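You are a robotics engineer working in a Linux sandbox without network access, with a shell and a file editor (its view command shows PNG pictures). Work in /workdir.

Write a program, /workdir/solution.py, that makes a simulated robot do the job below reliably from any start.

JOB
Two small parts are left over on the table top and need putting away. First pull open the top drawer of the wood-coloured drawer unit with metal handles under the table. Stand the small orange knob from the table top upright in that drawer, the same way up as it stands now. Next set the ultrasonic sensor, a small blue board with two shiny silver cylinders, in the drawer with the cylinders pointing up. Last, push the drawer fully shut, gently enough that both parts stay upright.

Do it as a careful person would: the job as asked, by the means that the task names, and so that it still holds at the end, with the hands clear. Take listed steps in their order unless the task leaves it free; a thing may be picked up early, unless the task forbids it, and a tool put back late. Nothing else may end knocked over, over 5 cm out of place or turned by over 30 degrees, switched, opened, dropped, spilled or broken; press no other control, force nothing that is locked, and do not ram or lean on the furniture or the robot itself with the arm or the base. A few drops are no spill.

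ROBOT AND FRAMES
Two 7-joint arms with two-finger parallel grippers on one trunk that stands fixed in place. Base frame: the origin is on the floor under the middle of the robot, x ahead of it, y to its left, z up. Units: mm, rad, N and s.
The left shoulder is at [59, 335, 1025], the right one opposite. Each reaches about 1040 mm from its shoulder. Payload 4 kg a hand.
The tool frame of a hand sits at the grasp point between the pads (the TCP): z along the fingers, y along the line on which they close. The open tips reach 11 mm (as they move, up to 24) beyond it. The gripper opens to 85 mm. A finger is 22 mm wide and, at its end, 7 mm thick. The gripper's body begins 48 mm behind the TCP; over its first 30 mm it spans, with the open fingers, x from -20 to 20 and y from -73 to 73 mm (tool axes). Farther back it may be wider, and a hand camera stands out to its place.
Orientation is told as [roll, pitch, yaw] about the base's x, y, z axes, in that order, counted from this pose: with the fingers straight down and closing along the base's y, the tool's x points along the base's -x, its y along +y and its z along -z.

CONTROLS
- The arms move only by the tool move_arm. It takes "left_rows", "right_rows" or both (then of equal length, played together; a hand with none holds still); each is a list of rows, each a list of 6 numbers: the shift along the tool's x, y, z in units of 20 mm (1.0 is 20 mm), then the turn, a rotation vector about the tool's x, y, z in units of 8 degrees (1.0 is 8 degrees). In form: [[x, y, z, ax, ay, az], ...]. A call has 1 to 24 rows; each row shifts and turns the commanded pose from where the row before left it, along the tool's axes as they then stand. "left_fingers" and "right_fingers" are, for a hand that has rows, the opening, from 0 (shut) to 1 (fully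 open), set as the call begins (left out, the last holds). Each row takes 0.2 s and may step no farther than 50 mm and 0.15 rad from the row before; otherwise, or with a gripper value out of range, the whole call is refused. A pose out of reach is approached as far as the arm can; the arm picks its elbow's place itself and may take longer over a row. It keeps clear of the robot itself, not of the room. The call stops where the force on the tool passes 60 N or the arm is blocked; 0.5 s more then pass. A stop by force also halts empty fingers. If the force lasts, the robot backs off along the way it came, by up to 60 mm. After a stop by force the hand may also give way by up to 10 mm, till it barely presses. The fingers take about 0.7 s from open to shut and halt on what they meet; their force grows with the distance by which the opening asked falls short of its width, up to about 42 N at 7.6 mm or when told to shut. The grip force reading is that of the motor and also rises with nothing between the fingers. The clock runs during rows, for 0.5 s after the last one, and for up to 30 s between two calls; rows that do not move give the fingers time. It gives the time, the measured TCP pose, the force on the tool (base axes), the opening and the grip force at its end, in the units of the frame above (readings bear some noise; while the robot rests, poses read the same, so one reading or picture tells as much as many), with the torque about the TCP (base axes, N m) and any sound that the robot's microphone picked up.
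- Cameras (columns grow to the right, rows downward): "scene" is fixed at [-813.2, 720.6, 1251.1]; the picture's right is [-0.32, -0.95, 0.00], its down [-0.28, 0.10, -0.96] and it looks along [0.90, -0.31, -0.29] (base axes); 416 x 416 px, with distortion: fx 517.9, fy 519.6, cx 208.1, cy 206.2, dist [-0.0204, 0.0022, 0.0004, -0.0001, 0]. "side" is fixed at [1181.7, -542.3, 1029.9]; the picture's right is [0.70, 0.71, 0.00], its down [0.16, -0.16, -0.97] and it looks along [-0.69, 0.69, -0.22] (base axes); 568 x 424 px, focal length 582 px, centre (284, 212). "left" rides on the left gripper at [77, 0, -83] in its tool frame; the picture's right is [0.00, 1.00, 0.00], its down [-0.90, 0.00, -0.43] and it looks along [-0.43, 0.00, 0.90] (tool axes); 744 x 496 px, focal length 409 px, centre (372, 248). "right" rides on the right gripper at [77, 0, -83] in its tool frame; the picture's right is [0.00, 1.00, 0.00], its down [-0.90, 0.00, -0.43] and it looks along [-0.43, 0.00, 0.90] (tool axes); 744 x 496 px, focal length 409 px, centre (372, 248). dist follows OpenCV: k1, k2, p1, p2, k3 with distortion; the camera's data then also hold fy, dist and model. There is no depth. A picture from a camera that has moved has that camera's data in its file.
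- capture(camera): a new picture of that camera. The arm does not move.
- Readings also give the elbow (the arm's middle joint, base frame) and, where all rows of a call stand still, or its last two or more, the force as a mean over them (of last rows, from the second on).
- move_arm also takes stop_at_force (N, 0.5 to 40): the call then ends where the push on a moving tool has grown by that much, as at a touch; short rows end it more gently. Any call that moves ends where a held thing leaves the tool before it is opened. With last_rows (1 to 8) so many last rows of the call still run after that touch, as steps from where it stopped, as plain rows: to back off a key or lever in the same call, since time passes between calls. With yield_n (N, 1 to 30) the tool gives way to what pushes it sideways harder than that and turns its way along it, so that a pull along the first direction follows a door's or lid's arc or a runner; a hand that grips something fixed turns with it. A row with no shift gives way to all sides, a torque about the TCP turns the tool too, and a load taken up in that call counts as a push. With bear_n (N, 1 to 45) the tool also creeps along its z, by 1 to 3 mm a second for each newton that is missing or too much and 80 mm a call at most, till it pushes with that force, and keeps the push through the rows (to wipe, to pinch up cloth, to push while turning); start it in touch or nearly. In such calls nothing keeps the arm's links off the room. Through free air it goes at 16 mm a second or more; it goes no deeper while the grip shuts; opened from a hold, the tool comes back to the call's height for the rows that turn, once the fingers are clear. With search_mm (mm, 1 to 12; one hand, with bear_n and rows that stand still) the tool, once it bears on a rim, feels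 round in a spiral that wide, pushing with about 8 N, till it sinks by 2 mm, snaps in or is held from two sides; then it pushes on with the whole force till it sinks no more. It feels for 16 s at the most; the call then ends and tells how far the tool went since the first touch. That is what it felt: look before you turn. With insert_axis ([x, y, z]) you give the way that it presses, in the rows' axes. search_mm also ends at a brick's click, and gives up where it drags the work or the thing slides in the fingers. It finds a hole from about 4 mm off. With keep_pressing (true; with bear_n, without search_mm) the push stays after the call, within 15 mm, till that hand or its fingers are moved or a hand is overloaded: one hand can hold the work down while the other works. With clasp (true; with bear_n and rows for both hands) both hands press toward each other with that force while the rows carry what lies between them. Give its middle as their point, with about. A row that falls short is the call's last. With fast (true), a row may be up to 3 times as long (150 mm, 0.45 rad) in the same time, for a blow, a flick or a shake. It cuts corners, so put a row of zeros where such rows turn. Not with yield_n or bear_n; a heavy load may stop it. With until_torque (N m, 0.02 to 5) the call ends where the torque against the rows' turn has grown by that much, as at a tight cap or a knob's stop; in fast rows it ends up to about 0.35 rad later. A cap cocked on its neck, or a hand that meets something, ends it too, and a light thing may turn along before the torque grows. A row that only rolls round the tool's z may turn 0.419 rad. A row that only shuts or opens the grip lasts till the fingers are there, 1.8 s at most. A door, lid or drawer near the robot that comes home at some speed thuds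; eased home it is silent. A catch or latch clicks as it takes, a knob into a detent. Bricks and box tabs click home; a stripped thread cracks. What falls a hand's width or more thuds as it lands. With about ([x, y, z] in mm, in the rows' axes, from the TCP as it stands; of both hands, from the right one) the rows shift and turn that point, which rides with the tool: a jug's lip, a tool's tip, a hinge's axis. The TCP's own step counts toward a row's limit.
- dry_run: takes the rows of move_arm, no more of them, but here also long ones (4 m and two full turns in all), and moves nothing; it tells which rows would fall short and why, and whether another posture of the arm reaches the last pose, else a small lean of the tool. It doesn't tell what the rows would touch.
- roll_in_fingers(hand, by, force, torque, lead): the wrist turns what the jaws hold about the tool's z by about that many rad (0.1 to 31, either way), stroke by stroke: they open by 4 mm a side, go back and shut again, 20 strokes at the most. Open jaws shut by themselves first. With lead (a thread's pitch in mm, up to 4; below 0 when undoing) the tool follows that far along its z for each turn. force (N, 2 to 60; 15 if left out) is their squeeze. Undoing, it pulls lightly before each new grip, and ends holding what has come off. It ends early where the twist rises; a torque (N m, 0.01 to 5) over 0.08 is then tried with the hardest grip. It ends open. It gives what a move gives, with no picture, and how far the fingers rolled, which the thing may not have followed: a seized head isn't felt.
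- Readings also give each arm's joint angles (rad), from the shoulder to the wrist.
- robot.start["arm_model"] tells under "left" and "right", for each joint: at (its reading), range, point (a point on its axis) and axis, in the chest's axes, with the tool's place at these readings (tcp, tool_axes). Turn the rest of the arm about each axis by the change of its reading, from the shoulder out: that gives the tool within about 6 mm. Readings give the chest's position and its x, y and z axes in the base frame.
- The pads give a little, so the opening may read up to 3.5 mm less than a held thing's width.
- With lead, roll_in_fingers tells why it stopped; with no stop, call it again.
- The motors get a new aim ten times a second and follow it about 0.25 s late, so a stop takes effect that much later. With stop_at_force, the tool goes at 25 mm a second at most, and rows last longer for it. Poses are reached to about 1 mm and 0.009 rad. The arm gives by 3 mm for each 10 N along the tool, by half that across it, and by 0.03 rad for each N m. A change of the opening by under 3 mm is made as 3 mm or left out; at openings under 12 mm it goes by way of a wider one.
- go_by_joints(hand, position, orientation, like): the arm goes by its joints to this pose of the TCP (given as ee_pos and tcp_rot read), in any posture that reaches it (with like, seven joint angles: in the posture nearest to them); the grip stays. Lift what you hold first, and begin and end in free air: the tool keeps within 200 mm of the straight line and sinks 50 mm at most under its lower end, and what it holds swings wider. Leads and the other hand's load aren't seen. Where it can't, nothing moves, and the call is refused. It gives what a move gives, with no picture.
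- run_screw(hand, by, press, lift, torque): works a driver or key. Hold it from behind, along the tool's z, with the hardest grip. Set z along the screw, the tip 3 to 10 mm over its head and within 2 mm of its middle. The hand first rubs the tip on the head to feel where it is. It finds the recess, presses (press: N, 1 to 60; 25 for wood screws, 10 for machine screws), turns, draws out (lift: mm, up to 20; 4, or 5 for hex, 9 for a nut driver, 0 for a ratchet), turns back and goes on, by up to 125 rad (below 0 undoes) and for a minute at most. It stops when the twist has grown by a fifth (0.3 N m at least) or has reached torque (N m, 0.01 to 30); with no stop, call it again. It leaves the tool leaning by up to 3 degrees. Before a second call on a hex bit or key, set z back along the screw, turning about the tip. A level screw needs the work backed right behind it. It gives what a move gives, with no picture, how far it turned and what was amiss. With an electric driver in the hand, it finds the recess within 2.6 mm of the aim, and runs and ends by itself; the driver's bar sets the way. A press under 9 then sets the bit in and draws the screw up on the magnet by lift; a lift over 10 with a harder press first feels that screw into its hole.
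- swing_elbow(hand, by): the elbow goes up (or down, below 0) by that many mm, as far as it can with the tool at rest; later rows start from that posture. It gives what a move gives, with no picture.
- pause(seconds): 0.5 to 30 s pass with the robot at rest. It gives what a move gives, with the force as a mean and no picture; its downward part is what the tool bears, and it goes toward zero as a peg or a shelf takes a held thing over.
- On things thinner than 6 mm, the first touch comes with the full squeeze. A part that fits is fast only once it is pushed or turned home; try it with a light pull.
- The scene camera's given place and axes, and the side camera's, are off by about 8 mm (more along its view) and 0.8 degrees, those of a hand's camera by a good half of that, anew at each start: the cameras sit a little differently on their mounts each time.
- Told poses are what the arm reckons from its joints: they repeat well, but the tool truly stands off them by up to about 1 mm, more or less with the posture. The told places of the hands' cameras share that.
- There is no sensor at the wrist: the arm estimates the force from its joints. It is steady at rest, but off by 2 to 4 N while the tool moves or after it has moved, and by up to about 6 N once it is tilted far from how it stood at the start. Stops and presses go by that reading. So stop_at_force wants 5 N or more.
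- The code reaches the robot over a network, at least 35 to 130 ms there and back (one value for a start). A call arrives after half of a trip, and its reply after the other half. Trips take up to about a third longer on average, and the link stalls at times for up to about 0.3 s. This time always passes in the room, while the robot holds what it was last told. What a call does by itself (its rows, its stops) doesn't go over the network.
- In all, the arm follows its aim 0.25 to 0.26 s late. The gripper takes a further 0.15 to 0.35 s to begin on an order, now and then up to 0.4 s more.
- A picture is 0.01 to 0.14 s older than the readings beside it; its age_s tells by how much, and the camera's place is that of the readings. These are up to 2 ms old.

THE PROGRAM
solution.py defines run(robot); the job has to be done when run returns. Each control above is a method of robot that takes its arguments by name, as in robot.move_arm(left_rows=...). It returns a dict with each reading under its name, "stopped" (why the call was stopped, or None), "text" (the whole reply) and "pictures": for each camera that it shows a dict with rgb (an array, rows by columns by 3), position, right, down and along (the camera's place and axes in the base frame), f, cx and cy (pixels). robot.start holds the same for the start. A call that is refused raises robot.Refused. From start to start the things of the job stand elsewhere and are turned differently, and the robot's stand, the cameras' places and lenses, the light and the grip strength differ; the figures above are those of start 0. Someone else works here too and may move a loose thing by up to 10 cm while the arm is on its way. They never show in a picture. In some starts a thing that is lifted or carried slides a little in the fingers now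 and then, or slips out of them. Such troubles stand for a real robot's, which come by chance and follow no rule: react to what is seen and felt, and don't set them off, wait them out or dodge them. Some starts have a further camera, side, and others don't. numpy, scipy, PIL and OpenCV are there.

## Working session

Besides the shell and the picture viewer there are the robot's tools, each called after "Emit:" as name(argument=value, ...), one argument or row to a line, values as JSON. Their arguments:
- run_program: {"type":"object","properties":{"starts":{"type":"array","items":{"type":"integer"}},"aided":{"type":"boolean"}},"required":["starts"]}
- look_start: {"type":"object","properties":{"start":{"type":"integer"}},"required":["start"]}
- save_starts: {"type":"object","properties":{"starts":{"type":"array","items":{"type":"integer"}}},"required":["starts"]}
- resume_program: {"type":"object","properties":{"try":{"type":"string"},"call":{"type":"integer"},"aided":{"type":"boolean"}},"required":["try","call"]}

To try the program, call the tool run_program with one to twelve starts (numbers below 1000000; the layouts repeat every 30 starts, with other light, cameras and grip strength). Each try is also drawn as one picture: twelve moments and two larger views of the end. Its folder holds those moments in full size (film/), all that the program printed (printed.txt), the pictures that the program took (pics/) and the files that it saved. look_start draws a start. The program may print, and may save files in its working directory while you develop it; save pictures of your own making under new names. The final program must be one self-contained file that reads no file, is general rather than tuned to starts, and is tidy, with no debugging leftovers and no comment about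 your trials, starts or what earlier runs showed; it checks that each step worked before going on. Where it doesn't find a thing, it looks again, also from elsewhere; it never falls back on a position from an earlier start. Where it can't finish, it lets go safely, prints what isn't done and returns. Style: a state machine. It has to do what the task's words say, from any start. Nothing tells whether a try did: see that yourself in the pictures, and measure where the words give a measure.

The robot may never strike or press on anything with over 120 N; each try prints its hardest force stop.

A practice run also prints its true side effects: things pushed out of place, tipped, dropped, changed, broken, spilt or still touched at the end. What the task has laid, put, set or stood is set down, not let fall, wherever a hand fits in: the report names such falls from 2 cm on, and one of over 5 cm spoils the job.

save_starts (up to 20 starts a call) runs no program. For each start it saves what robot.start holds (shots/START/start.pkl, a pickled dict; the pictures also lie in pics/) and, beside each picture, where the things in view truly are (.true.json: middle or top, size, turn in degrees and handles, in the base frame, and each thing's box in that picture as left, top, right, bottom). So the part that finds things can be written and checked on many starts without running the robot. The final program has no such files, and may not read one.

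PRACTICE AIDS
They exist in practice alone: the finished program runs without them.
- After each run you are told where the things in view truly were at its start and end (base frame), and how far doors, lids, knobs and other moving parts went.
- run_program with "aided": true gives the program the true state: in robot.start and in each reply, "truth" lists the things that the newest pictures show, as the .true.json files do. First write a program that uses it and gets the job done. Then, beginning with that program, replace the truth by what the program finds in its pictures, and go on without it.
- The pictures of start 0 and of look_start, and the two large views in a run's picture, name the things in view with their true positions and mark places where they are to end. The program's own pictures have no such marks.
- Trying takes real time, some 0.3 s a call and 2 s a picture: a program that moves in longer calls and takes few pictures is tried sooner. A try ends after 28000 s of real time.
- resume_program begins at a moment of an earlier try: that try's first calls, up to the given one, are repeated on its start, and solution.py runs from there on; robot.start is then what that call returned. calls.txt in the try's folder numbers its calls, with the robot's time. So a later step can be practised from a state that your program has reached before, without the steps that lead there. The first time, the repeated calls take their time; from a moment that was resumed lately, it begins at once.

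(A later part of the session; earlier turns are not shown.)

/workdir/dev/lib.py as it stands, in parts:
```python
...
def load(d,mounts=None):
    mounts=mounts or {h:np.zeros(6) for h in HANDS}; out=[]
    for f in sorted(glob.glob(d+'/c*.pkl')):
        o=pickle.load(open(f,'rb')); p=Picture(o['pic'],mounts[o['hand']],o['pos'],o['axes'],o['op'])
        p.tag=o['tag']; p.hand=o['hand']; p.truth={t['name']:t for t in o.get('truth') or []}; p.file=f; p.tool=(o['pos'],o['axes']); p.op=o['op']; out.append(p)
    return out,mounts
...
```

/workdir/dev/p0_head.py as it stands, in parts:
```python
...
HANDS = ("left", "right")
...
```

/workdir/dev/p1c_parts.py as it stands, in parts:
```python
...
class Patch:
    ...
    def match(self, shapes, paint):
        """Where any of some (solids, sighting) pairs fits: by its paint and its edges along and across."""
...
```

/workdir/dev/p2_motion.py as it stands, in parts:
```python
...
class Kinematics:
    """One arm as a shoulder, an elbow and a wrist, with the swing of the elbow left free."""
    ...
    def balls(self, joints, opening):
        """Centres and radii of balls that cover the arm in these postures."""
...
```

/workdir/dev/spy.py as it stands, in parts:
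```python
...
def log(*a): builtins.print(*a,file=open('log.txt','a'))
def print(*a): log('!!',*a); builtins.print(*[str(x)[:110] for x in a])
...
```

Emit:
run_program(
  starts=[135,114,115,116,117,118,119,120,121,125,127,128],
)

```text
start 135: the program ran to its end; ended at 267 s after 111 calls; force stops 0; side effects: none; picture: runs/022_start135/film.png
truly, at the start (base frame, mm): top pedestal drawer middle [953.0, -220.0, 503.0], slid to 0.0 (shut 0.0, open 455.0); spare knob middle [747.0, -201.0, 767.0], turned -10.0 degrees; ultrasonic sensor middle [644.0, -315.0, 768.0], turned 12.0 degrees; sponge middle [710.0, -510.0, 776.0]; pliers middle [768.0, -368.0, 768.0], turned -20.0 degrees; kitchen scale tare button middle [804.0, -555.0, 779.0], slid to -0.0 (shut 0.0, open 2.0)
truly, at the end (base frame, mm): top pedestal drawer middle [953.0, -220.0, 503.0], slid to -0.0 (shut 0.0, open 455.0); spare knob middle [905.0, -171.0, 498.0], turned 0.0 degrees; ultrasonic sensor middle [837.0, -321.0, 498.0], turned -22.0 degrees; sponge middle [710.0, -510.0, 776.0]
truly, parts that move: top pedestal drawer slides from 0 (shut) to 455 (open) mm: 0 at the start, 0 to 337.9 on the way, -0 at the end; kitchen scale tare button slides from 0 (shut) to 2 (open) mm: -0 at the start, -0 to -0 on the way, -0 at the end; sprung contact slides from 0 (shut) to 3 (open) mm: 0 at the start, 0 to 0 on the way, 0 at the end; test key slides from 0 (shut) to 3 (open) mm: -0 at the start, -0 to -0 on the way, -0 at the end; ribbon end turns from 0 (shut) to 75 (open) degrees: -0 at the start, -0 to -0 on the way, -0 at the end; ribbon end turns from 0 (shut) to 75 (open) degrees: -0 at the start, -0 to -0 on the way, -0 at the end; solder wire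 turns from 0 (shut) to 70 (open) degrees: 0 at the start, 0 to 0 on the way, 0 at the end; solder wire turns from 0 (shut) to 70 (open) degrees: 0 at the start, 0 to 0 on the way, 0 at the end
set_part_down: stopped in row 3 (right hand): the held thing left the tool; the commanded pose is now the meas
The job is done.

start 114: the program ran to its end; ended at 243 s after 91 calls; force stops 0; side effects: none; picture: runs/022_start114/film.png
truly, at the start (base frame, mm): top pedestal drawer middle [1003.0, -170.0, 503.0], slid to 0.0 (shut 0.0, open 455.0); spare knob middle [773.0, 210.0, 767.0], turned 45.0 degrees; ultrasonic sensor middle [799.0, 15.0, 768.0], turned -163.0 degrees; pliers middle [818.0, -318.0, 768.0], turned -20.0 degrees; sponge middle [760.0, -460.0, 776.0]
truly, at the end (base frame, mm): top pedestal drawer middle [1003.0, -170.0, 503.0], slid to -0.0 (shut 0.0, open 455.0); spare knob middle [941.0, -219.0, 498.0], turned 9.0 degrees; ultrasonic sensor middle [951.0, -122.0, 498.0], turned -159.0 degrees
truly, parts that move: top pedestal drawer slides from 0 (shut) to 455 (open) mm: 0 at the start, 0 to 339.4 on the way, -0 at the end; test key slides from 0 (shut) to 3 (open) mm: -0 at the start, -0 to -0 on the way, -0 at the end; sprung contact slides from 0 (shut) to 3 (open) mm: 0 at the start, 0 to 0 on the way, 0 at the end; ribbon end turns from 0 (shut) to 75 (open) degrees: -0 at the start, -0 to -0 on the way, -0 at the end; servo dial turns from -120 (shut) to 120 (open) degrees: -120 at the start, -120 to -120 on the way, -120 at the end; kitchen scale tare button slides from 0 (shut) to 2 (open) mm: -0 at the start, -0 to -0 on the way, -0 at the end; solder wire turns from 0 (shut) to 70 (open) degrees: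 0 at the start, 0 to 0 on the way, 0 at the end; solder wire turns from 0 (shut) to 70 (open) degrees: 0 at the start, 0 to 0 on the way, 0 at the end
The job is done.

start 115: the program ran to its end; ended at 234 s after 87 calls; force stops 0; side effects: none; picture: runs/022_start115/film.png
truly, at the start (base frame, mm): top pedestal drawer middle [1003.0, -170.0, 503.0], slid to 0.0 (shut 0.0, open 455.0); spare knob middle [769.0, -21.0, 767.0], turned -3.0 degrees; ultrasonic sensor middle [820.0, -201.0, 768.0], turned 122.0 degrees; sponge middle [760.0, -460.0, 776.0]; pliers middle [818.0, -318.0, 768.0], turned -20.0 degrees
truly, at the end (base frame, mm): top pedestal drawer middle [1003.0, -170.0, 503.0], slid to -0.0 (shut 0.0, open 455.0); spare knob middle [940.0, -216.0, 498.0], turned -33.0 degrees; ultrasonic sensor middle [956.0, -117.0, 498.0], turned 112.0 degrees
truly, parts that move: top pedestal drawer slides from 0 (shut) to 455 (open) mm: 0 at the start, 0 to 339.8 on the way, -0 at the end; test key slides from 0 (shut) to 3 (open) mm: -0 at the start, -0 to -0 on the way, -0 at the end; sprung contact slides from 0 (shut) to 3 (open) mm: 0 at the start, 0 to 0 on the way, 0 at the end; servo dial turns from -120 (shut) to 120 (open) degrees: -120 at the start, -120 to -120 on the way, -120 at the end; kitchen scale tare button slides from 0 (shut) to 2 (open) mm: -0 at the start, -0 to -0 on the way, -0 at the end; solder wire turns from 0 (shut) to 70 (open) degrees: 0 at the start, 0 to 0 on the way, 0 at the end; solder wire turns from 0 (shut) to 70 (open) degrees: 0 at the start, 0 to 0 on the way, 0 at the end; middle pedestal drawer slides from 0 (shut) to 455 (open) mm: 0 at the start, 0 to 0 on the way, 0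 at the end
The job is done.

start 116: the program ran to its end; ended at 238 s after 94 calls; force stops 0; side effects: none; picture: runs/022_start116/film.png
truly, at the start (base frame, mm): top pedestal drawer middle [1003.0, -220.0, 503.0], slid to 0.0 (shut 0.0, open 455.0); spare knob middle [702.0, -109.0, 767.0], turned 130.0 degrees; ultrasonic sensor middle [856.0, -246.0, 768.0], turned 129.0 degrees; sponge middle [760.0, -510.0, 776.0]; pliers middle [818.0, -368.0, 768.0], turned -20.0 degrees; kitchen scale tare button middle [854.0, -555.0, 779.0], slid to -0.0 (shut 0.0, open 2.0)
truly, at the end (base frame, mm): top pedestal drawer middle [1003.0, -220.0, 503.0], slid to 0.0 (shut 0.0, open 455.0); spare knob middle [955.0, -171.0, 498.0], turned 147.0 degrees; ultrasonic sensor middle [981.0, -271.0, 498.0], turned -174.0 degrees
truly, parts that move: top pedestal drawer slides from 0 (shut) to 455 (open) mm: 0 at the start, 0 to 339.5 on the way, 0 at the end; kitchen scale tare button slides from 0 (shut) to 2 (open) mm: -0 at the start, -0 to -0 on the way, -0 at the end; test key slides from 0 (shut) to 3 (open) mm: -0 at the start, -0 to -0 on the way, -0 at the end; sprung contact slides from 0 (shut) to 3 (open) mm: 0 at the start, 0 to 0 on the way, 0 at the end; ribbon end turns from 0 (shut) to 75 (open) degrees: -0 at the start, -0 to -0 on the way, -0 at the end; ribbon end turns from 0 (shut) to 75 (open) degrees: -0 at the start, -0 to -0 on the way, -0 at the end; solder wire turns from 0 (shut) to 70 (open) degrees: 0 at the start, 0 to 0 on the way, 0 at the end; solder wire turns from 0 (shut) to 70 (open) degrees: 0 at the start, 0 to 0 on the way, 0 at the end
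The job is done.

start 117: the program ran to its end; ended at 268 s after 112 calls; force stops 0; side effects: none; picture: runs/022_start117/film.png
truly, at the start (base frame, mm): top pedestal drawer middle [1003.0, -170.0, 503.0], slid to 0.0 (shut 0.0, open 455.0); spare knob middle [850.0, 154.0, 767.0], turned -19.0 degrees; ultrasonic sensor middle [864.0, -174.0, 768.0], turned -138.0 degrees; sponge middle [760.0, -460.0, 776.0]; pliers middle [818.0, -318.0, 768.0], turned -20.0 degrees; kitchen scale tare button middle [854.0, -505.0, 779.0], slid to -0.0 (shut 0.0, open 2.0)
truly, at the end (base frame, mm): top pedestal drawer middle [1003.0, -170.0, 503.0], slid to 0.0 (shut 0.0, open 455.0); spare knob middle [941.0, -218.0, 498.0], turned -41.0 degrees; ultrasonic sensor middle [968.0, -126.0, 498.0], turned -140.0 degrees
truly, parts that move: top pedestal drawer slides from 0 (shut) to 455 (open) mm: 0 at the start, 0 to 339.8 on the way, 0 at the end; kitchen scale tare button slides from 0 (shut) to 2 (open) mm: -0 at the start, -0 to -0 on the way, -0 at the end; test key slides from 0 (shut) to 3 (open) mm: -0 at the start, -0 to -0 on the way, -0 at the end; sprung contact slides from 0 (shut) to 3 (open) mm: 0 at the start, 0 to 0 on the way, 0 at the end; servo dial turns from -120 (shut) to 120 (open) degrees: -120 at the start, -120 to -120 on the way, -120 at the end; solder wire turns from 0 (shut) to 70 (open) degrees: 0 at the start, 0 to 0 on the way, 0 at the end; solder wire turns from 0 (shut) to 70 (open) degrees: 0 at the start, 0 to 0 on the way, 0 at the end; middle pedestal drawer slides from 0 (shut) to 455 (open) mm: 0 at the start, 0 to 0 on the way, 0 at the end
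carry_part: stopped (left hand): the held thing left the tool; the commanded pose is now the measured one
approach_part: the sensor is not seen where it was
The job is done.

start 118: the program ran to its end; ended at 252 s after 91 calls; force stops 0; side effects: none; picture: runs/022_start118/film.png
truly, at the start (base frame, mm): top pedestal drawer middle [1053.0, -170.0, 503.0], slid to 0.0 (shut 0.0, open 455.0); spare knob middle [746.0, 180.0, 767.0], turned 81.0 degrees; ultrasonic sensor middle [841.0, 87.0, 768.0], turned -153.0 degrees
truly, at the end (base frame, mm): top pedestal drawer middle [1053.0, -170.0, 503.0], slid to 0.1 (shut 0.0, open 455.0); spare knob middle [1010.0, -120.0, 498.0], turned 37.0 degrees; ultrasonic sensor middle [1018.0, -223.0, 498.0], turned -151.0 degrees
truly, parts that move: top pedestal drawer slides from 0 (shut) to 455 (open) mm: 0 at the start, 0 to 339.5 on the way, 0.1 at the end; test key slides from 0 (shut) to 3 (open) mm: -0 at the start, -0 to -0 on the way, -0 at the end; sprung contact slides from 0 (shut) to 3 (open) mm: 0 at the start, 0 to 0 on the way, 0 at the end; ribbon end turns from 0 (shut) to 75 (open) degrees: -0 at the start, -0 to -0 on the way, -0 at the end; servo dial turns from -120 (shut) to 120 (open) degrees: -120 at the start, -120 to -120 on the way, -120 at the end; kitchen scale tare button slides from 0 (shut) to 2 (open) mm: -0 at the start, -0 to -0 on the way, -0 at the end; solder wire turns from 0 (shut) to 70 (open) degrees: 0 at the start, 0 to 0 on the way, 0 at the end; solder wire turns from 0 (shut) to 70 (open) degrees: 0 at the start, 0 to 0 on the way, 0 at the end
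The job is done.

start 119: the program ran to its end; ended at 219 s after 83 calls; force stops 0; side effects: none; picture: runs/022_start119/film.png
truly, at the start (base frame, mm): top pedestal drawer middle [864.0, 625.0, 503.0], slid to 0.0 (shut 0.0, open 455.0); spare knob middle [507.0, 789.0, 767.0], turned 96.0 degrees; ultrasonic sensor middle [732.0, 478.0, 768.0], turned 118.0 degrees; wire offcut middle [650.0, 818.0, 775.0], turned -59.0 degrees; wire offcut middle [661.0, 824.0, 775.0], turned -47.0 degrees; steel parts dish middle [661.0, 824.0, 781.0], turned -45.0 degrees; wire offcut middle [671.0, 831.0, 775.0], turned -35.0 degrees; soldering tile middle [799.0, 707.0, 763.0], turned -43.0 degrees
truly, at the end (base frame, mm): top pedestal drawer middle [864.0, 625.0, 503.0], slid to 0.0 (shut 0.0, open 455.0); spare knob middle [855.0, 546.0, 498.0], turned 48.0 degrees; ultrasonic sensor middle [778.0, 616.0, 498.0], turned -175.0 degrees
truly, parts that move: top pedestal drawer slides from 0 (shut) to 455 (open) mm: 0 at the start, 0 to 339.5 on the way, 0 at the end; kitchen scale tare button slides from 0 (shut) to 2 (open) mm: -0 at the start, -0 to -0 on the way, -0 at the end; fume fan switch turns from 11 (shut) to -11 (open) degrees: 11 at the start, 11 to 11 on the way, 11 at the end; fan rotor turns from 0 (shut) to 360 (open) degrees: 0 at the start, 0 to 0 on the way, 0 at the end; solder wire turns from 0 (shut) to 70 (open) degrees: 0 at the start, 0 to 0 on the way, 0 at the end; middle pedestal drawer slides from 0 (shut) to 455 (open) mm: 0 at the start, 0 to 0 on the way, 0 at the end; speed dial turns from -120 (shut) to 120 (open) degrees: -120 at the start, -120 to -120 on the way, -120 at the end; servo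 dial turns from -120 (shut) to 120 (open) degrees: -120 at the start, -120 to -120 on the way, -120 at the end
The job is done.

start 120: the program ran to its end; ended at 245 s after 91 calls; force stops 0; side effects: none; picture: runs/022_start120/film.png
truly, at the start (base frame, mm): top pedestal drawer middle [864.0, 554.0, 503.0], slid to 0.0 (shut 0.0, open 455.0); spare knob middle [518.0, 681.0, 767.0], turned -30.0 degrees; ultrasonic sensor middle [519.0, 529.0, 768.0], turned -41.0 degrees; wire offcut middle [650.0, 747.0, 775.0], turned -59.0 degrees; wire offcut middle [661.0, 753.0, 775.0], turned -47.0 degrees; steel parts dish middle [661.0, 753.0, 781.0], turned -45.0 degrees; test key middle [530.0, 893.0, 783.0], slid to -0.0 (shut 0.0, open 3.0); wire offcut middle [671.0, 760.0, 775.0], turned -35.0 degrees; cross screwdriver middle [604.0, 881.0, 775.0], turned 41.0 degrees
truly, at the end (base frame, mm): top pedestal drawer middle [864.0, 554.0, 503.0], slid to 0.1 (shut 0.0, open 455.0); spare knob middle [853.0, 476.0, 498.0], turned -76.0 degrees; ultrasonic sensor middle [786.0, 549.0, 498.0], turned -4.0 degrees; steel parts dish middle [661.0, 753.0, 781.0], turned -45.0 degrees
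truly, parts that move: top pedestal drawer slides from 0 (shut) to 455 (open) mm: 0 at the start, 0 to 339.1 on the way, 0.1 at the end; test key slides from 0 (shut) to 3 (open) mm: -0 at the start, -0 to -0 on the way, -0 at the end; kitchen scale tare button slides from 0 (shut) to 2 (open) mm: -0 at the start, -0 to -0 on the way, -0 at the end; fume fan switch turns from 11 (shut) to -11 (open) degrees: 11 at the start, 11 to 11 on the way, 11 at the end; fan rotor turns from 0 (shut) to 360 (open) degrees: 0 at the start, 0 to 0 on the way, 0 at the end; solder wire turns from 0 (shut) to 70 (open) degrees: 0 at the start, 0 to 0 on the way, 0 at the end; middle pedestal drawer slides from 0 (shut) to 455 (open) mm: 0 at the start, 0 to 0 on the way, 0 at the end; speed dial turns from -120 (shut) to 120 (open) degrees: -120 at the start, -120 to -120 on the way, -120 at the end
The job is done.

start 121: the program ran to its end; ended at 244 s after 87 calls; force stops 0; side effects: none; picture: runs/022_start121/film.png
truly, at the start (base frame, mm): top pedestal drawer middle [953.0, -220.0, 503.0], slid to 0.0 (shut 0.0, open 455.0); spare knob middle [841.0, -63.0, 767.0], turned 163.0 degrees; ultrasonic sensor middle [760.0, -144.0, 768.0], turned -99.0 degrees; sponge middle [710.0, -510.0, 776.0]; pliers middle [768.0, -368.0, 768.0], turned -20.0 degrees; kitchen scale tare button middle [804.0, -555.0, 779.0], slid to -0.0 (shut 0.0, open 2.0)
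truly, at the end (base frame, mm): top pedestal drawer middle [953.0, -220.0, 503.0], slid to -0.0 (shut 0.0, open 455.0); spare knob middle [906.0, -171.0, 498.0], turned 159.0 degrees; ultrasonic sensor middle [901.0, -272.0, 498.0], turned -153.0 degrees; sponge middle [710.0, -510.0, 776.0]
truly, parts that move: top pedestal drawer slides from 0 (shut) to 455 (open) mm: 0 at the start, 0 to 338.6 on the way, -0 at the end; kitchen scale tare button slides from 0 (shut) to 2 (open) mm: -0 at the start, -0 to -0 on the way, -0 at the end; sprung contact slides from 0 (shut) to 3 (open) mm: 0 at the start, 0 to 0 on the way, 0 at the end; test key slides from 0 (shut) to 3 (open) mm: -0 at the start, -0 to -0 on the way, -0 at the end; solder wire turns from 0 (shut) to 70 (open) degrees: 0 at the start, 0 to 0 on the way, 0 at the end; solder wire turns from 0 (shut) to 70 (open) degrees: 0 at the start, 0 to 0 on the way, 0 at the end; middle pedestal drawer slides from 0 (shut) to 455 (open) mm: 0 at the start, 0 to 0 on the way, 0 at the end; fume fan switch turns from 11 (shut) to -11 (open) degrees: 11 at the start, 11 to 11 on the way, 11 at the end
The job is done.

start 125: the program ran to its end; ended at 248 s after 89 calls; force stops 0; side effects: none; picture: runs/022_start125/film.png
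truly, at the start (base frame, mm): top pedestal drawer middle [903.0, -70.0, 503.0], slid to 0.0 (shut 0.0, open 455.0); spare knob middle [817.0, 77.0, 767.0], turned -175.0 degrees; ultrasonic sensor middle [674.0, -36.0, 768.0], turned 46.0 degrees; pliers middle [718.0, -218.0, 768.0], turned -20.0 degrees; sponge middle [660.0, -360.0, 776.0]; kitchen scale tare button middle [754.0, -405.0, 779.0], slid to -0.0 (shut 0.0, open 2.0); kitchen scale middle [840.0, -350.0, 769.0], turned -90.0 degrees; wire offcut middle [888.0, 218.0, 775.0], turned -104.0 degrees
truly, at the end (base frame, mm): top pedestal drawer middle [903.0, -70.0, 503.0], slid to -0.0 (shut 0.0, open 455.0); spare knob middle [826.0, -120.0, 498.0], turned 140.0 degrees; ultrasonic sensor middle [778.0, -61.0, 498.0], turned 41.0 degrees
truly, parts that move: top pedestal drawer slides from 0 (shut) to 455 (open) mm: 0 at the start, 0 to 297.7 on the way, -0 at the end; kitchen scale tare button slides from 0 (shut) to 2 (open) mm: -0 at the start, -0 to -0 on the way, -0 at the end; test key slides from 0 (shut) to 3 (open) mm: -0 at the start, -0 to -0 on the way, -0 at the end; run key slides from 0 (shut) to 3 (open) mm: -0 at the start, -0 to -0 on the way, -0 at the end; speed dial turns from -120 (shut) to 120 (open) degrees: -120 at the start, -120 to -120 on the way, -120 at the end; servo dial turns from -120 (shut) to 120 (open) degrees: -120 at the start, -120 to -120 on the way, -120 at the end; solder wire turns from 0 (shut) to 70 (open) degrees: 0 at the start, 0 to 0 on the way, 0 at the end; solder wire turns from 0 (shut) to 70 (open) degrees: 0 at the start, 0 to 0 on the way, 0 at the end
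carry_part: stopped (right hand): the held thing left the tool; the commanded pose is now the measured one
The job is done.

start 127: the program ran to its end; ended at 1044 s after 393 calls; force stops 0; side effects: range sensor tipped; range sensor on the floor; range sensor was dropped, not set down; picture: runs/022_start127/film.png
truly, at the start (base frame, mm): top pedestal drawer middle [971.0, 236.0, 503.0], slid to 0.0 (shut 0.0, open 455.0); spare knob middle [707.0, 303.0, 767.0], turned -159.0 degrees; ultrasonic sensor middle [661.0, 108.0, 768.0], turned -26.0 degrees; steel parts dish middle [767.0, 435.0, 781.0], turned -45.0 degrees; test key middle [636.0, 574.0, 783.0], slid to -0.0 (shut 0.0, open 3.0)
truly, at the end (base frame, mm): top pedestal drawer middle [731.0, -4.0, 503.0], slid to 338.4 (shut 0.0, open 455.0); spare knob middle [714.0, -92.0, 498.0], turned 171.0 degrees; top pedestal drawer inside top [774.0, 39.0, 490.0], turned -45.0 degrees; ultrasonic sensor middle [303.0, -100.0, 8.0], turned 4.0 degrees; battery clip middle [479.0, 709.0, 763.0], turned -50.0 degrees; battery lead middle [451.0, 731.0, 762.0]; barrel plug middle [452.0, 770.0, 764.0], turned -44.0 degrees; ribbon end middle [523.0, 718.0, 763.0], turned to -0.0 degrees (shut 0.0, open 75.0); ribbon end middle [534.0, 707.0, 763.0], turned to -0.0 degrees (shut 0.0, open 75.0); 9 volt battery middle [412.0, 799.0, 768.0], turned -45.0 degrees; servo plug middle [480.0, 776.0, 761.0], turned -35.0 degrees; AA battery middle [382.0, 824.0, 767.0], turned 45.0 degrees; AA battery middle [372.0, 834.0, 767.0], turned 45.0 degrees; AA battery middle [362.0, 844.0, 767.0], turned 45.0 degrees; cell tester middle [631.0, 606.0, 776.0], turned -45.0 degrees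; AA battery middle [352.0, 854.0, 767.0], turned 45.0 degrees
truly, parts that move: top pedestal drawer slides from 0 (shut) to 455 (open) mm: 0 at the start, 0 to 338.4 on the way, 338.4 at the end; test key slides from 0 (shut) to 3 (open) mm: -0 at the start, -0 to -0 on the way, -0 at the end; speed dial turns from -120 (shut) to 120 (open) degrees: -120 at the start, -120 to -120 on the way, -120 at the end; servo dial turns from -120 (shut) to 120 (open) degrees: -120 at the start, -120 to -120 on the way, -120 at the end; fan rotor turns from 0 (shut) to 360 (open) degrees: 0 at the start, 0 to 0 on the way, 0 at the end; solder wire turns from 0 (shut) to 70 (open) degrees: 0 at the start, 0 to 0 on the way, 0 at the end; fume fan switch turns from 11 (shut) to -11 (open) degrees: 11 at the start, 11 to 11 on the way, 11 at the end; ribbon end turns from 0 (shut) to 75 (open) degrees: -0 at the start, -0 to -0 on the way, -0 at the end
find_handle: the top drawer's handle is not in sight
find_handle: the top drawer's handle is not in sight
find_handle: the top drawer's handle is not in sight
find_handle: the top drawer's handle is not in sight
find_handle: the top drawer's handle is not in sight
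find_handle: the top drawer's handle is not in sight
find_handle: the top drawer's handle is not in sight
find_handle: the top drawer's handle is not in sight
find_handle: the top drawer's handle is not in sight
find_handle: the top drawer's handle is not in sight
find_handle: the top drawer's handle is not in sight
find_handle: the top drawer's handle is not in sight
find_handle: the top drawer's handle is not in sight
The sensor is nowhere to be seen.
Not done: putting the sensor away, shutting the drawer.

start 128: the program ran to its end; ended at 282 s after 104 calls; force stops 0; side effects: none; picture: runs/022_start128/film.png
truly, at the start (base frame, mm): top pedestal drawer middle [953.0, -220.0, 503.0], slid to 0.0 (shut 0.0, open 455.0); spare knob middle [742.0, 90.0, 767.0], turned -8.0 degrees; ultrasonic sensor middle [660.0, 5.0, 768.0], turned -71.0 degrees; pliers middle [768.0, -368.0, 768.0], turned -20.0 degrees; sponge middle [710.0, -510.0, 776.0]
truly, at the end (base frame, mm): top pedestal drawer middle [953.0, -220.0, 503.0], slid to -0.0 (shut 0.0, open 455.0); spare knob middle [890.0, -268.0, 498.0], turned -38.0 degrees; ultrasonic sensor middle [908.0, -171.0, 498.0], turned -42.0 degrees; sponge middle [710.0, -510.0, 776.0]
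truly, parts that move: top pedestal drawer slides from 0 (shut) to 455 (open) mm: 0 at the start, 0 to 340.7 on the way, -0 at the end; sprung contact slides from 0 (shut) to 3 (open) mm: 0 at the start, 0 to 0 on the way, 0 at the end; test key slides from 0 (shut) to 3 (open) mm: -0 at the start, -0 to -0 on the way, -0 at the end; ribbon end turns from 0 (shut) to 75 (open) degrees: -0 at the start, -0 to -0 on the way, -0 at the end; ribbon span turns from 0 (shut) to 75 (open) degrees: 0.7 at the start, 0.7 to 0.7 on the way, 0.7 at the end; solder wire turns from 0 (shut) to 70 (open) degrees: 0 at the start, 0 to 0 on the way, 0 at the end; solder wire turns from 0 (shut) to 70 (open) degrees: 0 at the start, 0 to 0 on the way, 0 at the end; middle pedestal drawer slides from 0 (shut) to 455 (open) mm: 0 at the start, 0 to 0 on the way, 0 at the end
approach_part: the sensor is not seen where it was
The job is done.
```

```bash
cd /workdir/runs/022_start127 && grep -n "STATE\|!!\|REFUSED\|bar\|stroke" log.txt | grep -v "STATE recover" | cut -c1-160 | awk 'NR<=26 || NR>=118' | head -90
```

```text
1:STATE find_table 
3:STATE measure_table 
21:STATE find_handle (760.0, 45.18, np.float64(519.7), ['left', 'right'])
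27:   bar None
30:   bar [670.5 199.6 649.4]
34:   bar None
38:   bar None
42:   bar None
47:   bar None
49:!! find_handle: the top drawer's handle is not in sight
52:STATE find_handle (760.0, 45.18, np.float64(519.7), ['left', 'right'])
58:   bar None
61:   bar [670.2 194.4 654.2]
65:   bar None
69:   bar None
73:   bar None
79:   bar None
81:!! find_handle: the top drawer's handle is not in sight
84:STATE find_handle (760.0, 45.18, np.float64(519.7), ['left', 'right'])
92:   bar None
95:   bar [668.2 202.9 646.1]
99:   bar None
103:   bar None
107:   bar None
113:   bar None
115:!! find_handle: the top drawer's handle is not in sight
522:STATE plan_part 
524:STATE approach_part ('left', [707.0, 304.0, 760.0], -2, 25, 20, 'gap', 31)
533:STATE take_part 
539:STATE carry_part 
544:STATE set_part_down ('left', [715.0, -92.0, 488.0], -33, 25, 20, 'gap', 31)
550:STATE check_parts 
554:STATE find_part 
593:!! The sensor is nowhere to be seen.
595:STATE give_up 
596:STATE finish 
598:!! Not done: putting the sensor away, shutting the drawer.
```

View /workdir/runs/022_start127/film.png

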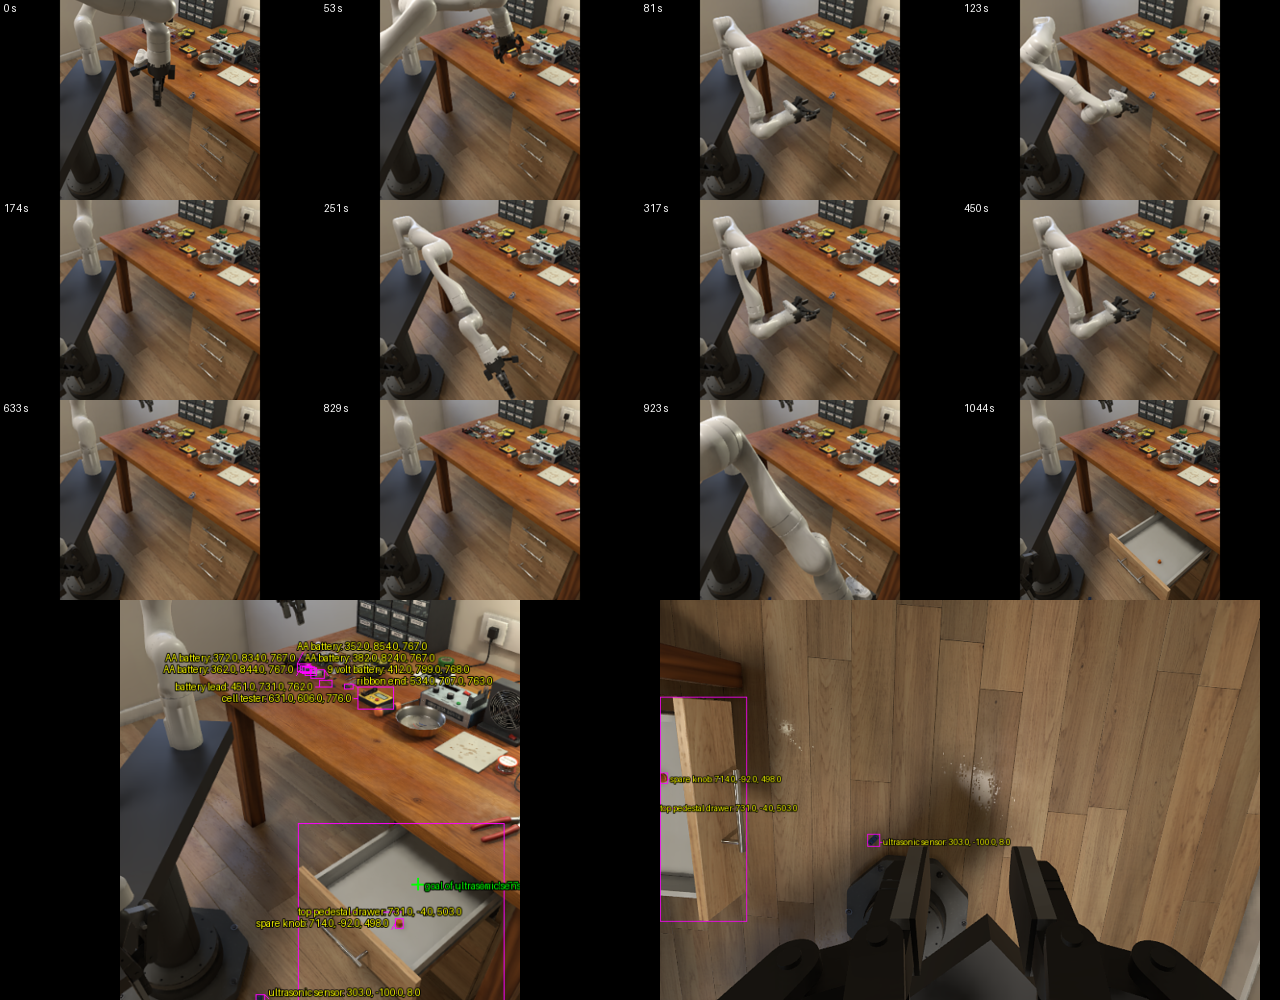

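```bash
cd /workdir/runs/022_start127 && sed -n 21,50p log.txt | cut -c1-170; echo ...; sed -n 470,556p log.txt | cut -c1-170; cat /workdir/dev/mp.py; ls film
```

```text
STATE find_handle (760.0, 45.18, np.float64(519.7), ['left', 'right'])
   17 go r 56.7 [669.1, -322.7, 1030.1] F [-0.3, 1.9, -0.7] op 85.1 0.0 q [0.01, 0.54, -0.01, 1.22, 0.03, 1.11, 0.65] dq 0.01  
   18 go r 59.5 [365.9, -587.7, 1045.2] F [-0.1, 1.5, -0.2] op 85.1 0.0 q [-0.69, 0.09, 0.01, 1.78, -0.0, 1.07, 0.01] dq 0.01  
   19 go l 64.2 [542.9, 120.8, 886.0] F [-0.9, 1.6, 0.6] op 85.1 0.1 q [0.54, 0.69, 0.08, 1.41, 0.1, 1.09, -1.08] dq 0.01  
   20 go l 68.0 [541.3, 75.0, 731.5] F [-3.9, 0.2, -0.1] op 85.1 0.1 q [1.25, 1.41, 0.68, 1.15, 0.25, 1.2, -2.16] dq 0.02  
   pic 6
   bar None
   22 go l 70.8 [678.7, -60.9, 811.4] F [-2.8, -0.2, -1.3] op 85.1 0.0 q [0.95, 1.42, 0.29, 0.42, 0.61, 1.45, -1.8] dq 0.02  
   pic 7
   bar [670.5 199.6 649.4]
   24 go l 76.1 [620.1, -376.2, 666.6] F [0.8, -0.9, -2.5] op 85.1 0.0 q [0.96, 1.48, 0.09, 0.81, -0.59, -0.09, -0.7] dq 0.02  
   25 go l 81.2 [557.5, 86.1, 709.4] F [-2.8, -1.3, -1.9] op 85.1 0.1 q [0.98, 1.55, -0.08, 1.2, -1.77, -1.61, 0.37] dq 0.0  
   pic 8
   bar None
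   27 go l 84.4 [458.7, 136.3, 691.1] F [-2.8, -2.1, -3.1] op 85.1 0.1 q [1.08, 1.32, -0.05, 1.81, -1.77, -1.21, -0.09] dq 0.01  
   28 go l 86.7 [317.5, 285.8, 731.6] F [-1.7, 0.1, -0.1] op 85.1 0.0 q [1.23, 1.24, -0.06, 2.41, -1.71, -0.94, -0.61] dq 0.02  
   pic 9
   bar None
   30 go l 92.2 [499.9, -148.4, 622.1] F [-0.5, 0.1, -0.9] op 85.1 0.1 q [1.02, 1.19, 0.18, 1.6, -0.46, -0.13, -1.09] dq 0.08  
   31 go l 96.6 [763.1, -149.0, 781.0] F [0.1, -0.3, -2.8] op 85.1 0.1 q [0.98, 1.42, 0.37, 0.7, 0.88, 0.78, -1.77] dq 0.02  
   pic 10
   bar None
   33 go l 100.8 [881.3, 279.0, 973.3] F [0.5, -0.4, -1.8] op 85.1 0.1 q [0.25, 0.81, 0.26, 1.36, 1.36, 0.0, -1.12] dq 0.06  
   34 go l 103.9 [568.5, 445.9, 1057.2] F [0.6, -0.7, -1.3] op 85.1 0.0 q [-0.39, 0.23, 0.31, 2.03, 1.78, -0.86, -0.46] dq 0.05  
   35 go l 108.6 [95.7, 564.1, 812.1] F [-0.9, -0.4, -0.7] op 85.1 0.0 q [-1.98, 0.86, 0.55, 2.44, 2.04, -1.21, 0.31] dq 0.03  
   pic 11
   bar None
   cpu 4.0
!! find_handle: the top drawer's handle is not in sight
STATE recover 
...
   324 go l 874.4 [366.8, 647.3, 918.6] F [0.2, 0.1, -0.8] op 85.1 0.1 q [-0.97, 0.48, 0.47, 2.11, 1.89, -1.08, -0.22] dq 0.01  
   325 go l 877.7 [95.3, 564.3, 812.0] F [-1.2, -0.5, -2.7] op 85.1 0.2 q [-1.96, 0.88, 0.59, 2.44, 2.03, -1.25, 0.34] dq 0.02  
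   pic 87
   bar None
   cpu 4.3
!! find_handle: the top drawer's handle is not in sight
STATE recover 
   cpu 0.0
STATE find_handle (760.0, 45.18, np.float64(519.7), ['left', 'right'])
   327 go l 884.5 [-380.7, 775.5, 1311.2] F [-3.1, 3.2, 1.1] op 85.1 0.0 q [-0.43, -0.16, 1.67, 1.74, 1.57, 0.4, -0.59] dq 0.13  
   328 go l 886.5 [57.9, 916.7, 1386.9] F [-5.1, 2.5, 1.2] op 85.1 0.1 q [0.08, 0.18, 1.48, 1.62, 1.31, 0.64, -1.0] dq 0.09  
   329 go l 889.1 [512.3, 755.0, 1285.6] F [-4.1, 0.3, 0.4] op 85.1 0.0 q [0.43, 0.6, 1.19, 1.46, 0.94, 0.81, -1.38] dq 0.03  
   330 go l 891.2 [698.4, 378.0, 1044.4] F [-6.9, -0.7, -1.5] op 85.1 0.0 q [0.85, 0.99, 0.95, 1.32, 0.6, 1.01, -1.77] dq 0.02  
   331 go l 893.8 [541.9, 75.2, 732.1] F [-4.1, 0.9, -1.2] op 85.1 0.1 q [1.25, 1.41, 0.7, 1.15, 0.24, 1.19, -2.15] dq 0.02  
   pic 88
   bar None
   333 go l 897.3 [678.2, -61.6, 812.1] F [-2.9, 0.2, -2.2] op 85.1 0.1 q [0.95, 1.42, 0.3, 0.42, 0.6, 1.45, -1.8] dq 0.03  
   pic 89
   bar [802.1  67.7 512.1]
   335 go l 902.3 [649.8, -383.1, 627.4] F [1.6, -1.4, -1.4] op 85.1 0.0 q [0.87, 1.65, -0.02, 0.53, -0.24, 0.04, -0.63] dq 0.09  
   336 go l 907.1 [694.7, 10.4, 572.2] F [-2.8, -2.1, -3.3] op 85.1 0.1 q [0.8, 1.88, -0.3, 0.64, -1.26, -1.37, 0.68] dq 0.01  
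   pic 90
   bar [803.5  66.4 514.7]
   cpu 1.6
STATE open_drawer (0.0, array([803. ,  66.9, 513.9]))
   338 go l 912.9 [710.4, -215.2, 826.9] F [1.0, -0.7, -2.4] op 85.1 0.0 q [0.43, 1.13, -0.44, 1.22, -0.78, -0.1, 0.38] dq 0.07  
   339 go l 916.0 [734.9, 237.0, 965.3] F [-0.6, -1.7, -2.0] op 85.1 0.1 q [-0.14, 0.62, -0.22, 1.5, -0.4, 0.48, 0.2] dq 0.01  
   340 go l 918.6 [365.6, 587.9, 1044.5] F [-1.0, 0.7, 0.2] op 85.1 0.0 q [-0.7, 0.09, 0.01, 1.79, -0.01, 1.06, 0.02] dq 0.02  
   341 go r 922.6 [722.5, -545.9, 783.8] F [-0.9, 1.5, 0.4] op 85.1 0.1 q [-0.21, 0.91, 0.07, 1.49, 0.43, 0.26, 0.46] dq 0.04  
   342 go r 926.2 [762.4, 26.0, 553.7] F [-1.8, 0.0, 1.2] op 85.1 0.1 q [0.4, 1.59, 0.16, 1.12, 0.69, -0.66, 1.09] dq 0.01  
   343 mo r 928.4 [762.9, 25.8, 554.2] F [-1.7, -0.2, 1.2] op 36.3 0.1 q [0.4, 1.59, 0.15, 1.12, 0.69, -0.66, 1.09] dq   
   344 mo r 931.7 [801.9, 66.8, 513.8] F [-1.4, 0.2, 0.6] op 36.3 0.1 q [0.41, 1.77, 0.12, 0.72, 0.89, -0.47, 0.84] dq   
   345 mo r 933.8 [803.3, 66.8, 514.2] F [-0.2, 1.4, 0.6] op 11.1 21.6 q [0.41, 1.77, 0.12, 0.71, 0.9, -0.47, 0.84] dq   
   stroke ('right', 0, 340.0, -2, 0, 70)
   346 mo r 936.6 [732.7, -3.6, 514.3] F [0.2, 3.4, 2.9] op 11.1 22.0 q [0.38, 1.66, 0.17, 1.18, 0.61, -0.78, 1.2] dq   
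   347 mo r 941.3 [563.0, -173.7, 514.7] F [-1.2, 5.4, 6.7] op 11.1 22.2 q [0.33, 1.4, 0.27, 1.78, 0.81, -0.67, 1.22] dq   
   348 mo r 944.1 [562.9, -173.9, 514.8] F [0.4, 1.9, 0.8] op 30.0 0.0 q [0.33, 1.4, 0.27, 1.78, 0.81, -0.67, 1.22] dq   
   349 mo r 945.7 [541.3, -198.8, 574.5] F [1.0, 1.8, -0.5] op 30.0 0.0 q [0.3, 1.26, 0.3, 1.96, 0.85, -0.7, 1.26] dq   
   cpu 2.2
STATE find_part 
   spot knob [695. 194. 760.] ([706.5, 304.0, 760.0], 0.63, 0, 'upright', 0)
   spot knob [695. 194. 760.] ([706.0, 303.5, 760.0], 0.6, 0, 'upright', 0)
   spot knob [695. 194. 760.] ([706.0, 303.0, 760.0], 0.67, 0, 'upright', 0)
   spot knob [721. 169. 760.] ([707.8, 303.6, 760.0], 0.57, 0, 'upright', 0)
   spot knob [721. 169. 760.] ([706.8, 304.1, 760.0], 0.61, 0, 'upright', 0)
   spot knob [721. 169. 760.] ([707.8, 303.1, 760.0], 0.66, 0, 'upright', 0)
   350 go r 951.7 [591.0, -561.6, 848.6] F [0.5, 1.6, -0.3] op 30.0 0.0 q [0.08, 0.67, 0.46, 1.89, 0.4, 0.17, 0.66] dq 0.02  
   351 go r 955.0 [366.0, -588.0, 1045.2] F [0.5, 1.7, -0.8] op 30.0 0.0 q [-0.15, 0.09, 0.62, 1.8, -0.08, 1.06, 0.09] dq 0.02  
   352 go l 958.4 [673.9, 304.9, 922.4] F [-1.6, -1.6, -1.7] op 85.1 0.1 q [0.04, 0.56, 0.0, 1.61, 0.0, 0.53, -0.0] dq 0.01  
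   pic 91
   spot knob [706. 303. 760.] ([707.0, 303.5, 760.0], 0.63, 0, 'upright', 0)
   cpu 2.9
STATE plan_part 
   cpu 3.5
STATE approach_part ('left', [707.0, 304.0, 760.0], -2, 25, 20, 'gap', 31)
   354 go l 964.0 [652.9, 305.5, 889.6] F [0.5, 1.2, -1.3] op 85.1 0.0 q [0.04, 0.57, 0.0, 1.73, 0.01, 0.4, -0.01] dq 0.01  
   355 mo l 966.0 [652.9, 305.5, 889.6] F [0.4, 1.4, -1.4] op 42.5 0.0 q [0.04, 0.57, 0.0, 1.73, 0.01, 0.4, -0.01] dq   
   pic 92
   spot knob [707. 304. 760.] ([707.0, 303.5, 760.0], 0.63, 0, 'upright', 0)
   357 mo l 967.8 [695.0, 303.8, 816.2] F [-1.4, 0.6, 0.4] op 42.5 0.2 q [0.03, 0.77, -0.01, 1.63, 0.0, 0.31, 0.0] dq   
   pic 93
   spot knob [707. 304. 760.] ([707.0, 304.0, 760.0], 0.59, 0, 'upright', 0)
   cpu 0.1
STATE take_part 
   359 mo l 972.2 [698.7, 303.3, 784.5] F [-1.1, -0.1, 0.6] op 42.5 0.1 q [0.04, 0.83, -0.0, 1.63, 0.0, 0.25, 0.0] dq  stopped in row 19 (left hand): the force on the too
   360 mo l 973.0 [698.9, 304.9, 789.1] F [-1.1, -1.5, -1.1] op 42.5 0.0 q [0.03, 0.82, -0.01, 1.63, 0.0, 0.26, 0.0] dq   
   361 mo l 974.9 [699.1, 304.9, 789.0] F [-1.0, -1.5, -1.2] op 20.0 22.4 q [0.03, 0.82, -0.01, 1.63, 0.0, 0.26, 0.0] dq   
   362 mo l 976.5 [699.5, 304.5, 829.6] F [-1.1, 0.4, -1.7] op 20.0 21.5 q [0.03, 0.75, -0.01, 1.6, 0.0, 0.35, 0.0] dq   
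   cpu 0.0
STATE carry_part 
   363 go l 978.5 [716.6, 89.0, 829.6] F [-0.7, 1.1, -1.7] op 20.0 21.6 q [0.29, 0.87, -0.02, 1.34, -0.2, 0.52, 0.43] dq 0.03  
   364 go l 981.3 [702.5, -134.5, 840.6] F [0.9, 1.4, -0.6] op 20.0 21.6 q [0.52, 0.98, -0.12, 1.18, -0.1, 0.36, 0.11] dq 0.01  
   365 go l 982.7 [663.2, -58.3, 635.8] F [-0.8, -0.8, -0.7] op 20.0 21.8 q [0.58, 1.23, 0.02, 1.27, -0.07, 0.21, 0.06] dq 0.07  
   cpu 0.9
STATE set_part_down ('left', [715.0, -92.0, 488.0], -33, 25, 20, 'gap', 31)
   366 mo l 985.0 [704.6, -87.4, 536.4] F [-0.2, -0.7, 0.2] op 20.0 21.7 q [0.57, 1.52, -0.01, 0.85, 0.01, 0.33, 0.0] dq   
   367 mo l 987.9 [708.4, -87.7, 519.3] F [-1.3, -1.3, -0.8] op 20.0 22.0 q [0.57, 1.57, -0.0, 0.8, 0.0, 0.34, -0.0] dq  stopped in row 12 (left hand): the force on the t
   368 mo l 989.7 [707.4, -87.5, 519.6] F [1.1, -0.9, 0.0] op 37.7 0.0 q [0.57, 1.57, -0.0, 0.8, 0.0, 0.34, -0.0] dq   
   369 mo l 992.0 [660.4, -57.3, 636.6] F [-0.2, -0.8, -0.4] op 37.7 0.1 q [0.57, 1.22, -0.0, 1.28, 0.01, 0.21, -0.01] dq   
   cpu 0.0
STATE check_parts 
   pic 94
   spot knob [715. -92. 488.] ([714.3, -90.9, 487.9], 0.62, 0, 'upright', 0)
   cpu 0.0
STATE find_part 
   spot sensor [695. 194. 760.] ([656.7, 110.5, 760.0], 0.78, -27, 'upright', 0)
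   spot sensor [695. 194. 760.] ([656.7, 110.3, 760.0], 0.84, 154, 'upright', 0)
import sys,cv2,numpy as np,pickle
out,cols,sc=sys.argv[1],int(sys.argv[2]),float(sys.argv[3])
ims=[]
for f in sys.argv[4:]:
    im=pickle.load(open(f,'rb'))['pic']['rgb'][:,:,::-1]
    c=cv2.resize(im,None,fx=sc,fy=sc,interpolation=cv2.INTER_AREA if sc<1 else cv2.INTER_CUBIC)
    p=f.split('/'); cv2.putText(c,p[-2].split('_')[-1]+' '+p[-1][:-4],(5,18),0,0.5,(0,255,255),1); ims.append(c)
while len(ims)%cols: ims.append(np.zeros_like(ims[0]))
cv2.imwrite(out,np.vstack([np.hstack(ims[r:r+cols]) for r in range(0,len(ims),cols)]))
00_0s.png
01_53s.png
02_81s.png
03_123s.png
04_174s.png
05_251s.png
06_317s.png
07_450s.png
08_633s.png
09_829s.png
10_923s.png
11_1044s.png
```

```bash
cd /workdir/runs/022_start127 && python3 ../../dev/mp.py /workdir/view/a.jpg 3 0.6 c06_*.pkl c07_*.pkl c08_*.pkl c09_*.pkl c10_*.pkl c11_*.pkl c89_*.pkl c90_*.pkl c91_*.pkl; ls /workdir/runs/022_start127/c9* ; cd /workdir/dev; cat > near.py <<'E'
# how near did each go-move (joint-linear) bring the arm to a point
from lib import *
import re,ast
d=sys.argv[1]; n=int(d.split('start')[-1].strip('/')); P=np.array(list(map(float,sys.argv[2:5])))
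st=pickle.load(open(f'/workdir/shots/{n%30}/start.pkl','rb')); K={h[0]:Kinematics(st,h) for h in HANDS}
last={}
for l in open(d+'/log.txt'):
    m=re.match(r'\s+(\d+) (go|mo) (\w) (\S+) .* op (\S+) .* q (\[.*?\])',l)
    if not m: continue
    h=m.group(3); q=np.array(ast.literal_eval(m.group(6)))
    if h in last:
        path=last[h]+(q-last[h])*np.linspace(0,1,60)[:,None]; c,r=K[h].balls(path,float(m.group(5)))
        g=np.linalg.norm(c-P,axis=-1)-r; i,j=np.unravel_index(g.argmin(),g.shape)
        if g.min()<45: print(m.group(1),h,m.group(4),'gap',round(g.min()),'share',round(i/59,2),'ball',j,c[i,j].round())
    last[h]=q
E
python3 near.py /workdir/runs/022_start127 661 108 768 | tail -22; grep -n "" /workdir/runs/022_start127/calls.txt | sed -n '328,342p' | cut -c1-200; grep -i "thud\|sound\|heard" /workdir/runs/022_start127/*.txt | head
```

```text
/workdir/runs/022_start127/c90_find_handle.pkl
/workdir/runs/022_start127/c91_find_part.pkl
/workdir/runs/022_start127/c92_approach_part.pkl
/workdir/runs/022_start127/c93_approach_part.pkl
/workdir/runs/022_start127/c94_check_parts.pkl
/workdir/runs/022_start127/c95_find_part.pkl
/workdir/runs/022_start127/c96_find_part.pkl
/workdir/runs/022_start127/c97_find_part.pkl
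/workdir/runs/022_start127/c98_find_part.pkl
/workdir/runs/022_start127/c99_find_part.pkl
86 l 242.3 gap 36 share 0.8 ball 3 [640.  81. 802.]
110 l 303.3 gap 39 share 0.81 ball 3 [636.  80. 801.]
160 l 437.2 gap 27 share 0.81 ball 3 [636.  96. 795.]
183 l 496.5 gap 29 share 0.81 ball 3 [635.  93. 796.]
285 l 773.8 gap 24 share 0.8 ball 3 [641. 101. 797.]
309 l 835.1 gap 30 share 0.88 ball 3 [636.  99. 800.]
331 l 893.8 gap 30 share 0.81 ball 3 [633.  97. 798.]
328:328 886.5 s go_by_joints
329:329 889.1 s go_by_joints
330:330 891.2 s go_by_joints
331:331 893.8 s go_by_joints
332:332 893.9 s capture
333:333 897.3 s go_by_joints
334:334 897.4 s capture
335:335 902.3 s go_by_joints
336:336 907.1 s go_by_joints
337:337 907.2 s capture
338:338 912.9 s go_by_joints
339:339 916.0 s go_by_joints
340:340 918.6 s go_by_joints
341:341 922.6 s go_by_joints
342:342 926.2 s go_by_joints
/workdir/runs/022_start127/log.txt:   285 go l 773.8 [540.3, 74.4, 730.4] F [-4.6, 1.1, 0.7] op 85.1 0.0 q [1.26, 1.42, 0.7, 1.15, 0.24, 1.2, -2.16] dq 0.02  thudTraceback (most recent call last):
  File "/workdir/runs/022_start127/../../dev/mp.py", line 7, in <module>
    p=f.split('/'); cv2.putText(c,p[-2].split('_')[-1]+' '+p[-1][:-4],(5,18),0,0.5,(0,255,255),1); ims.append(c)
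                                  ~^^^^
IndexError: list index out of range
```

View /workdir/view/a.jpg

```text
read_image /workdir/view/a.jpg failed: ret.returncode=1, ret.stderr=b'convert: the picture is 1338x8940 pixels; each side may be at most 4096\n'
```

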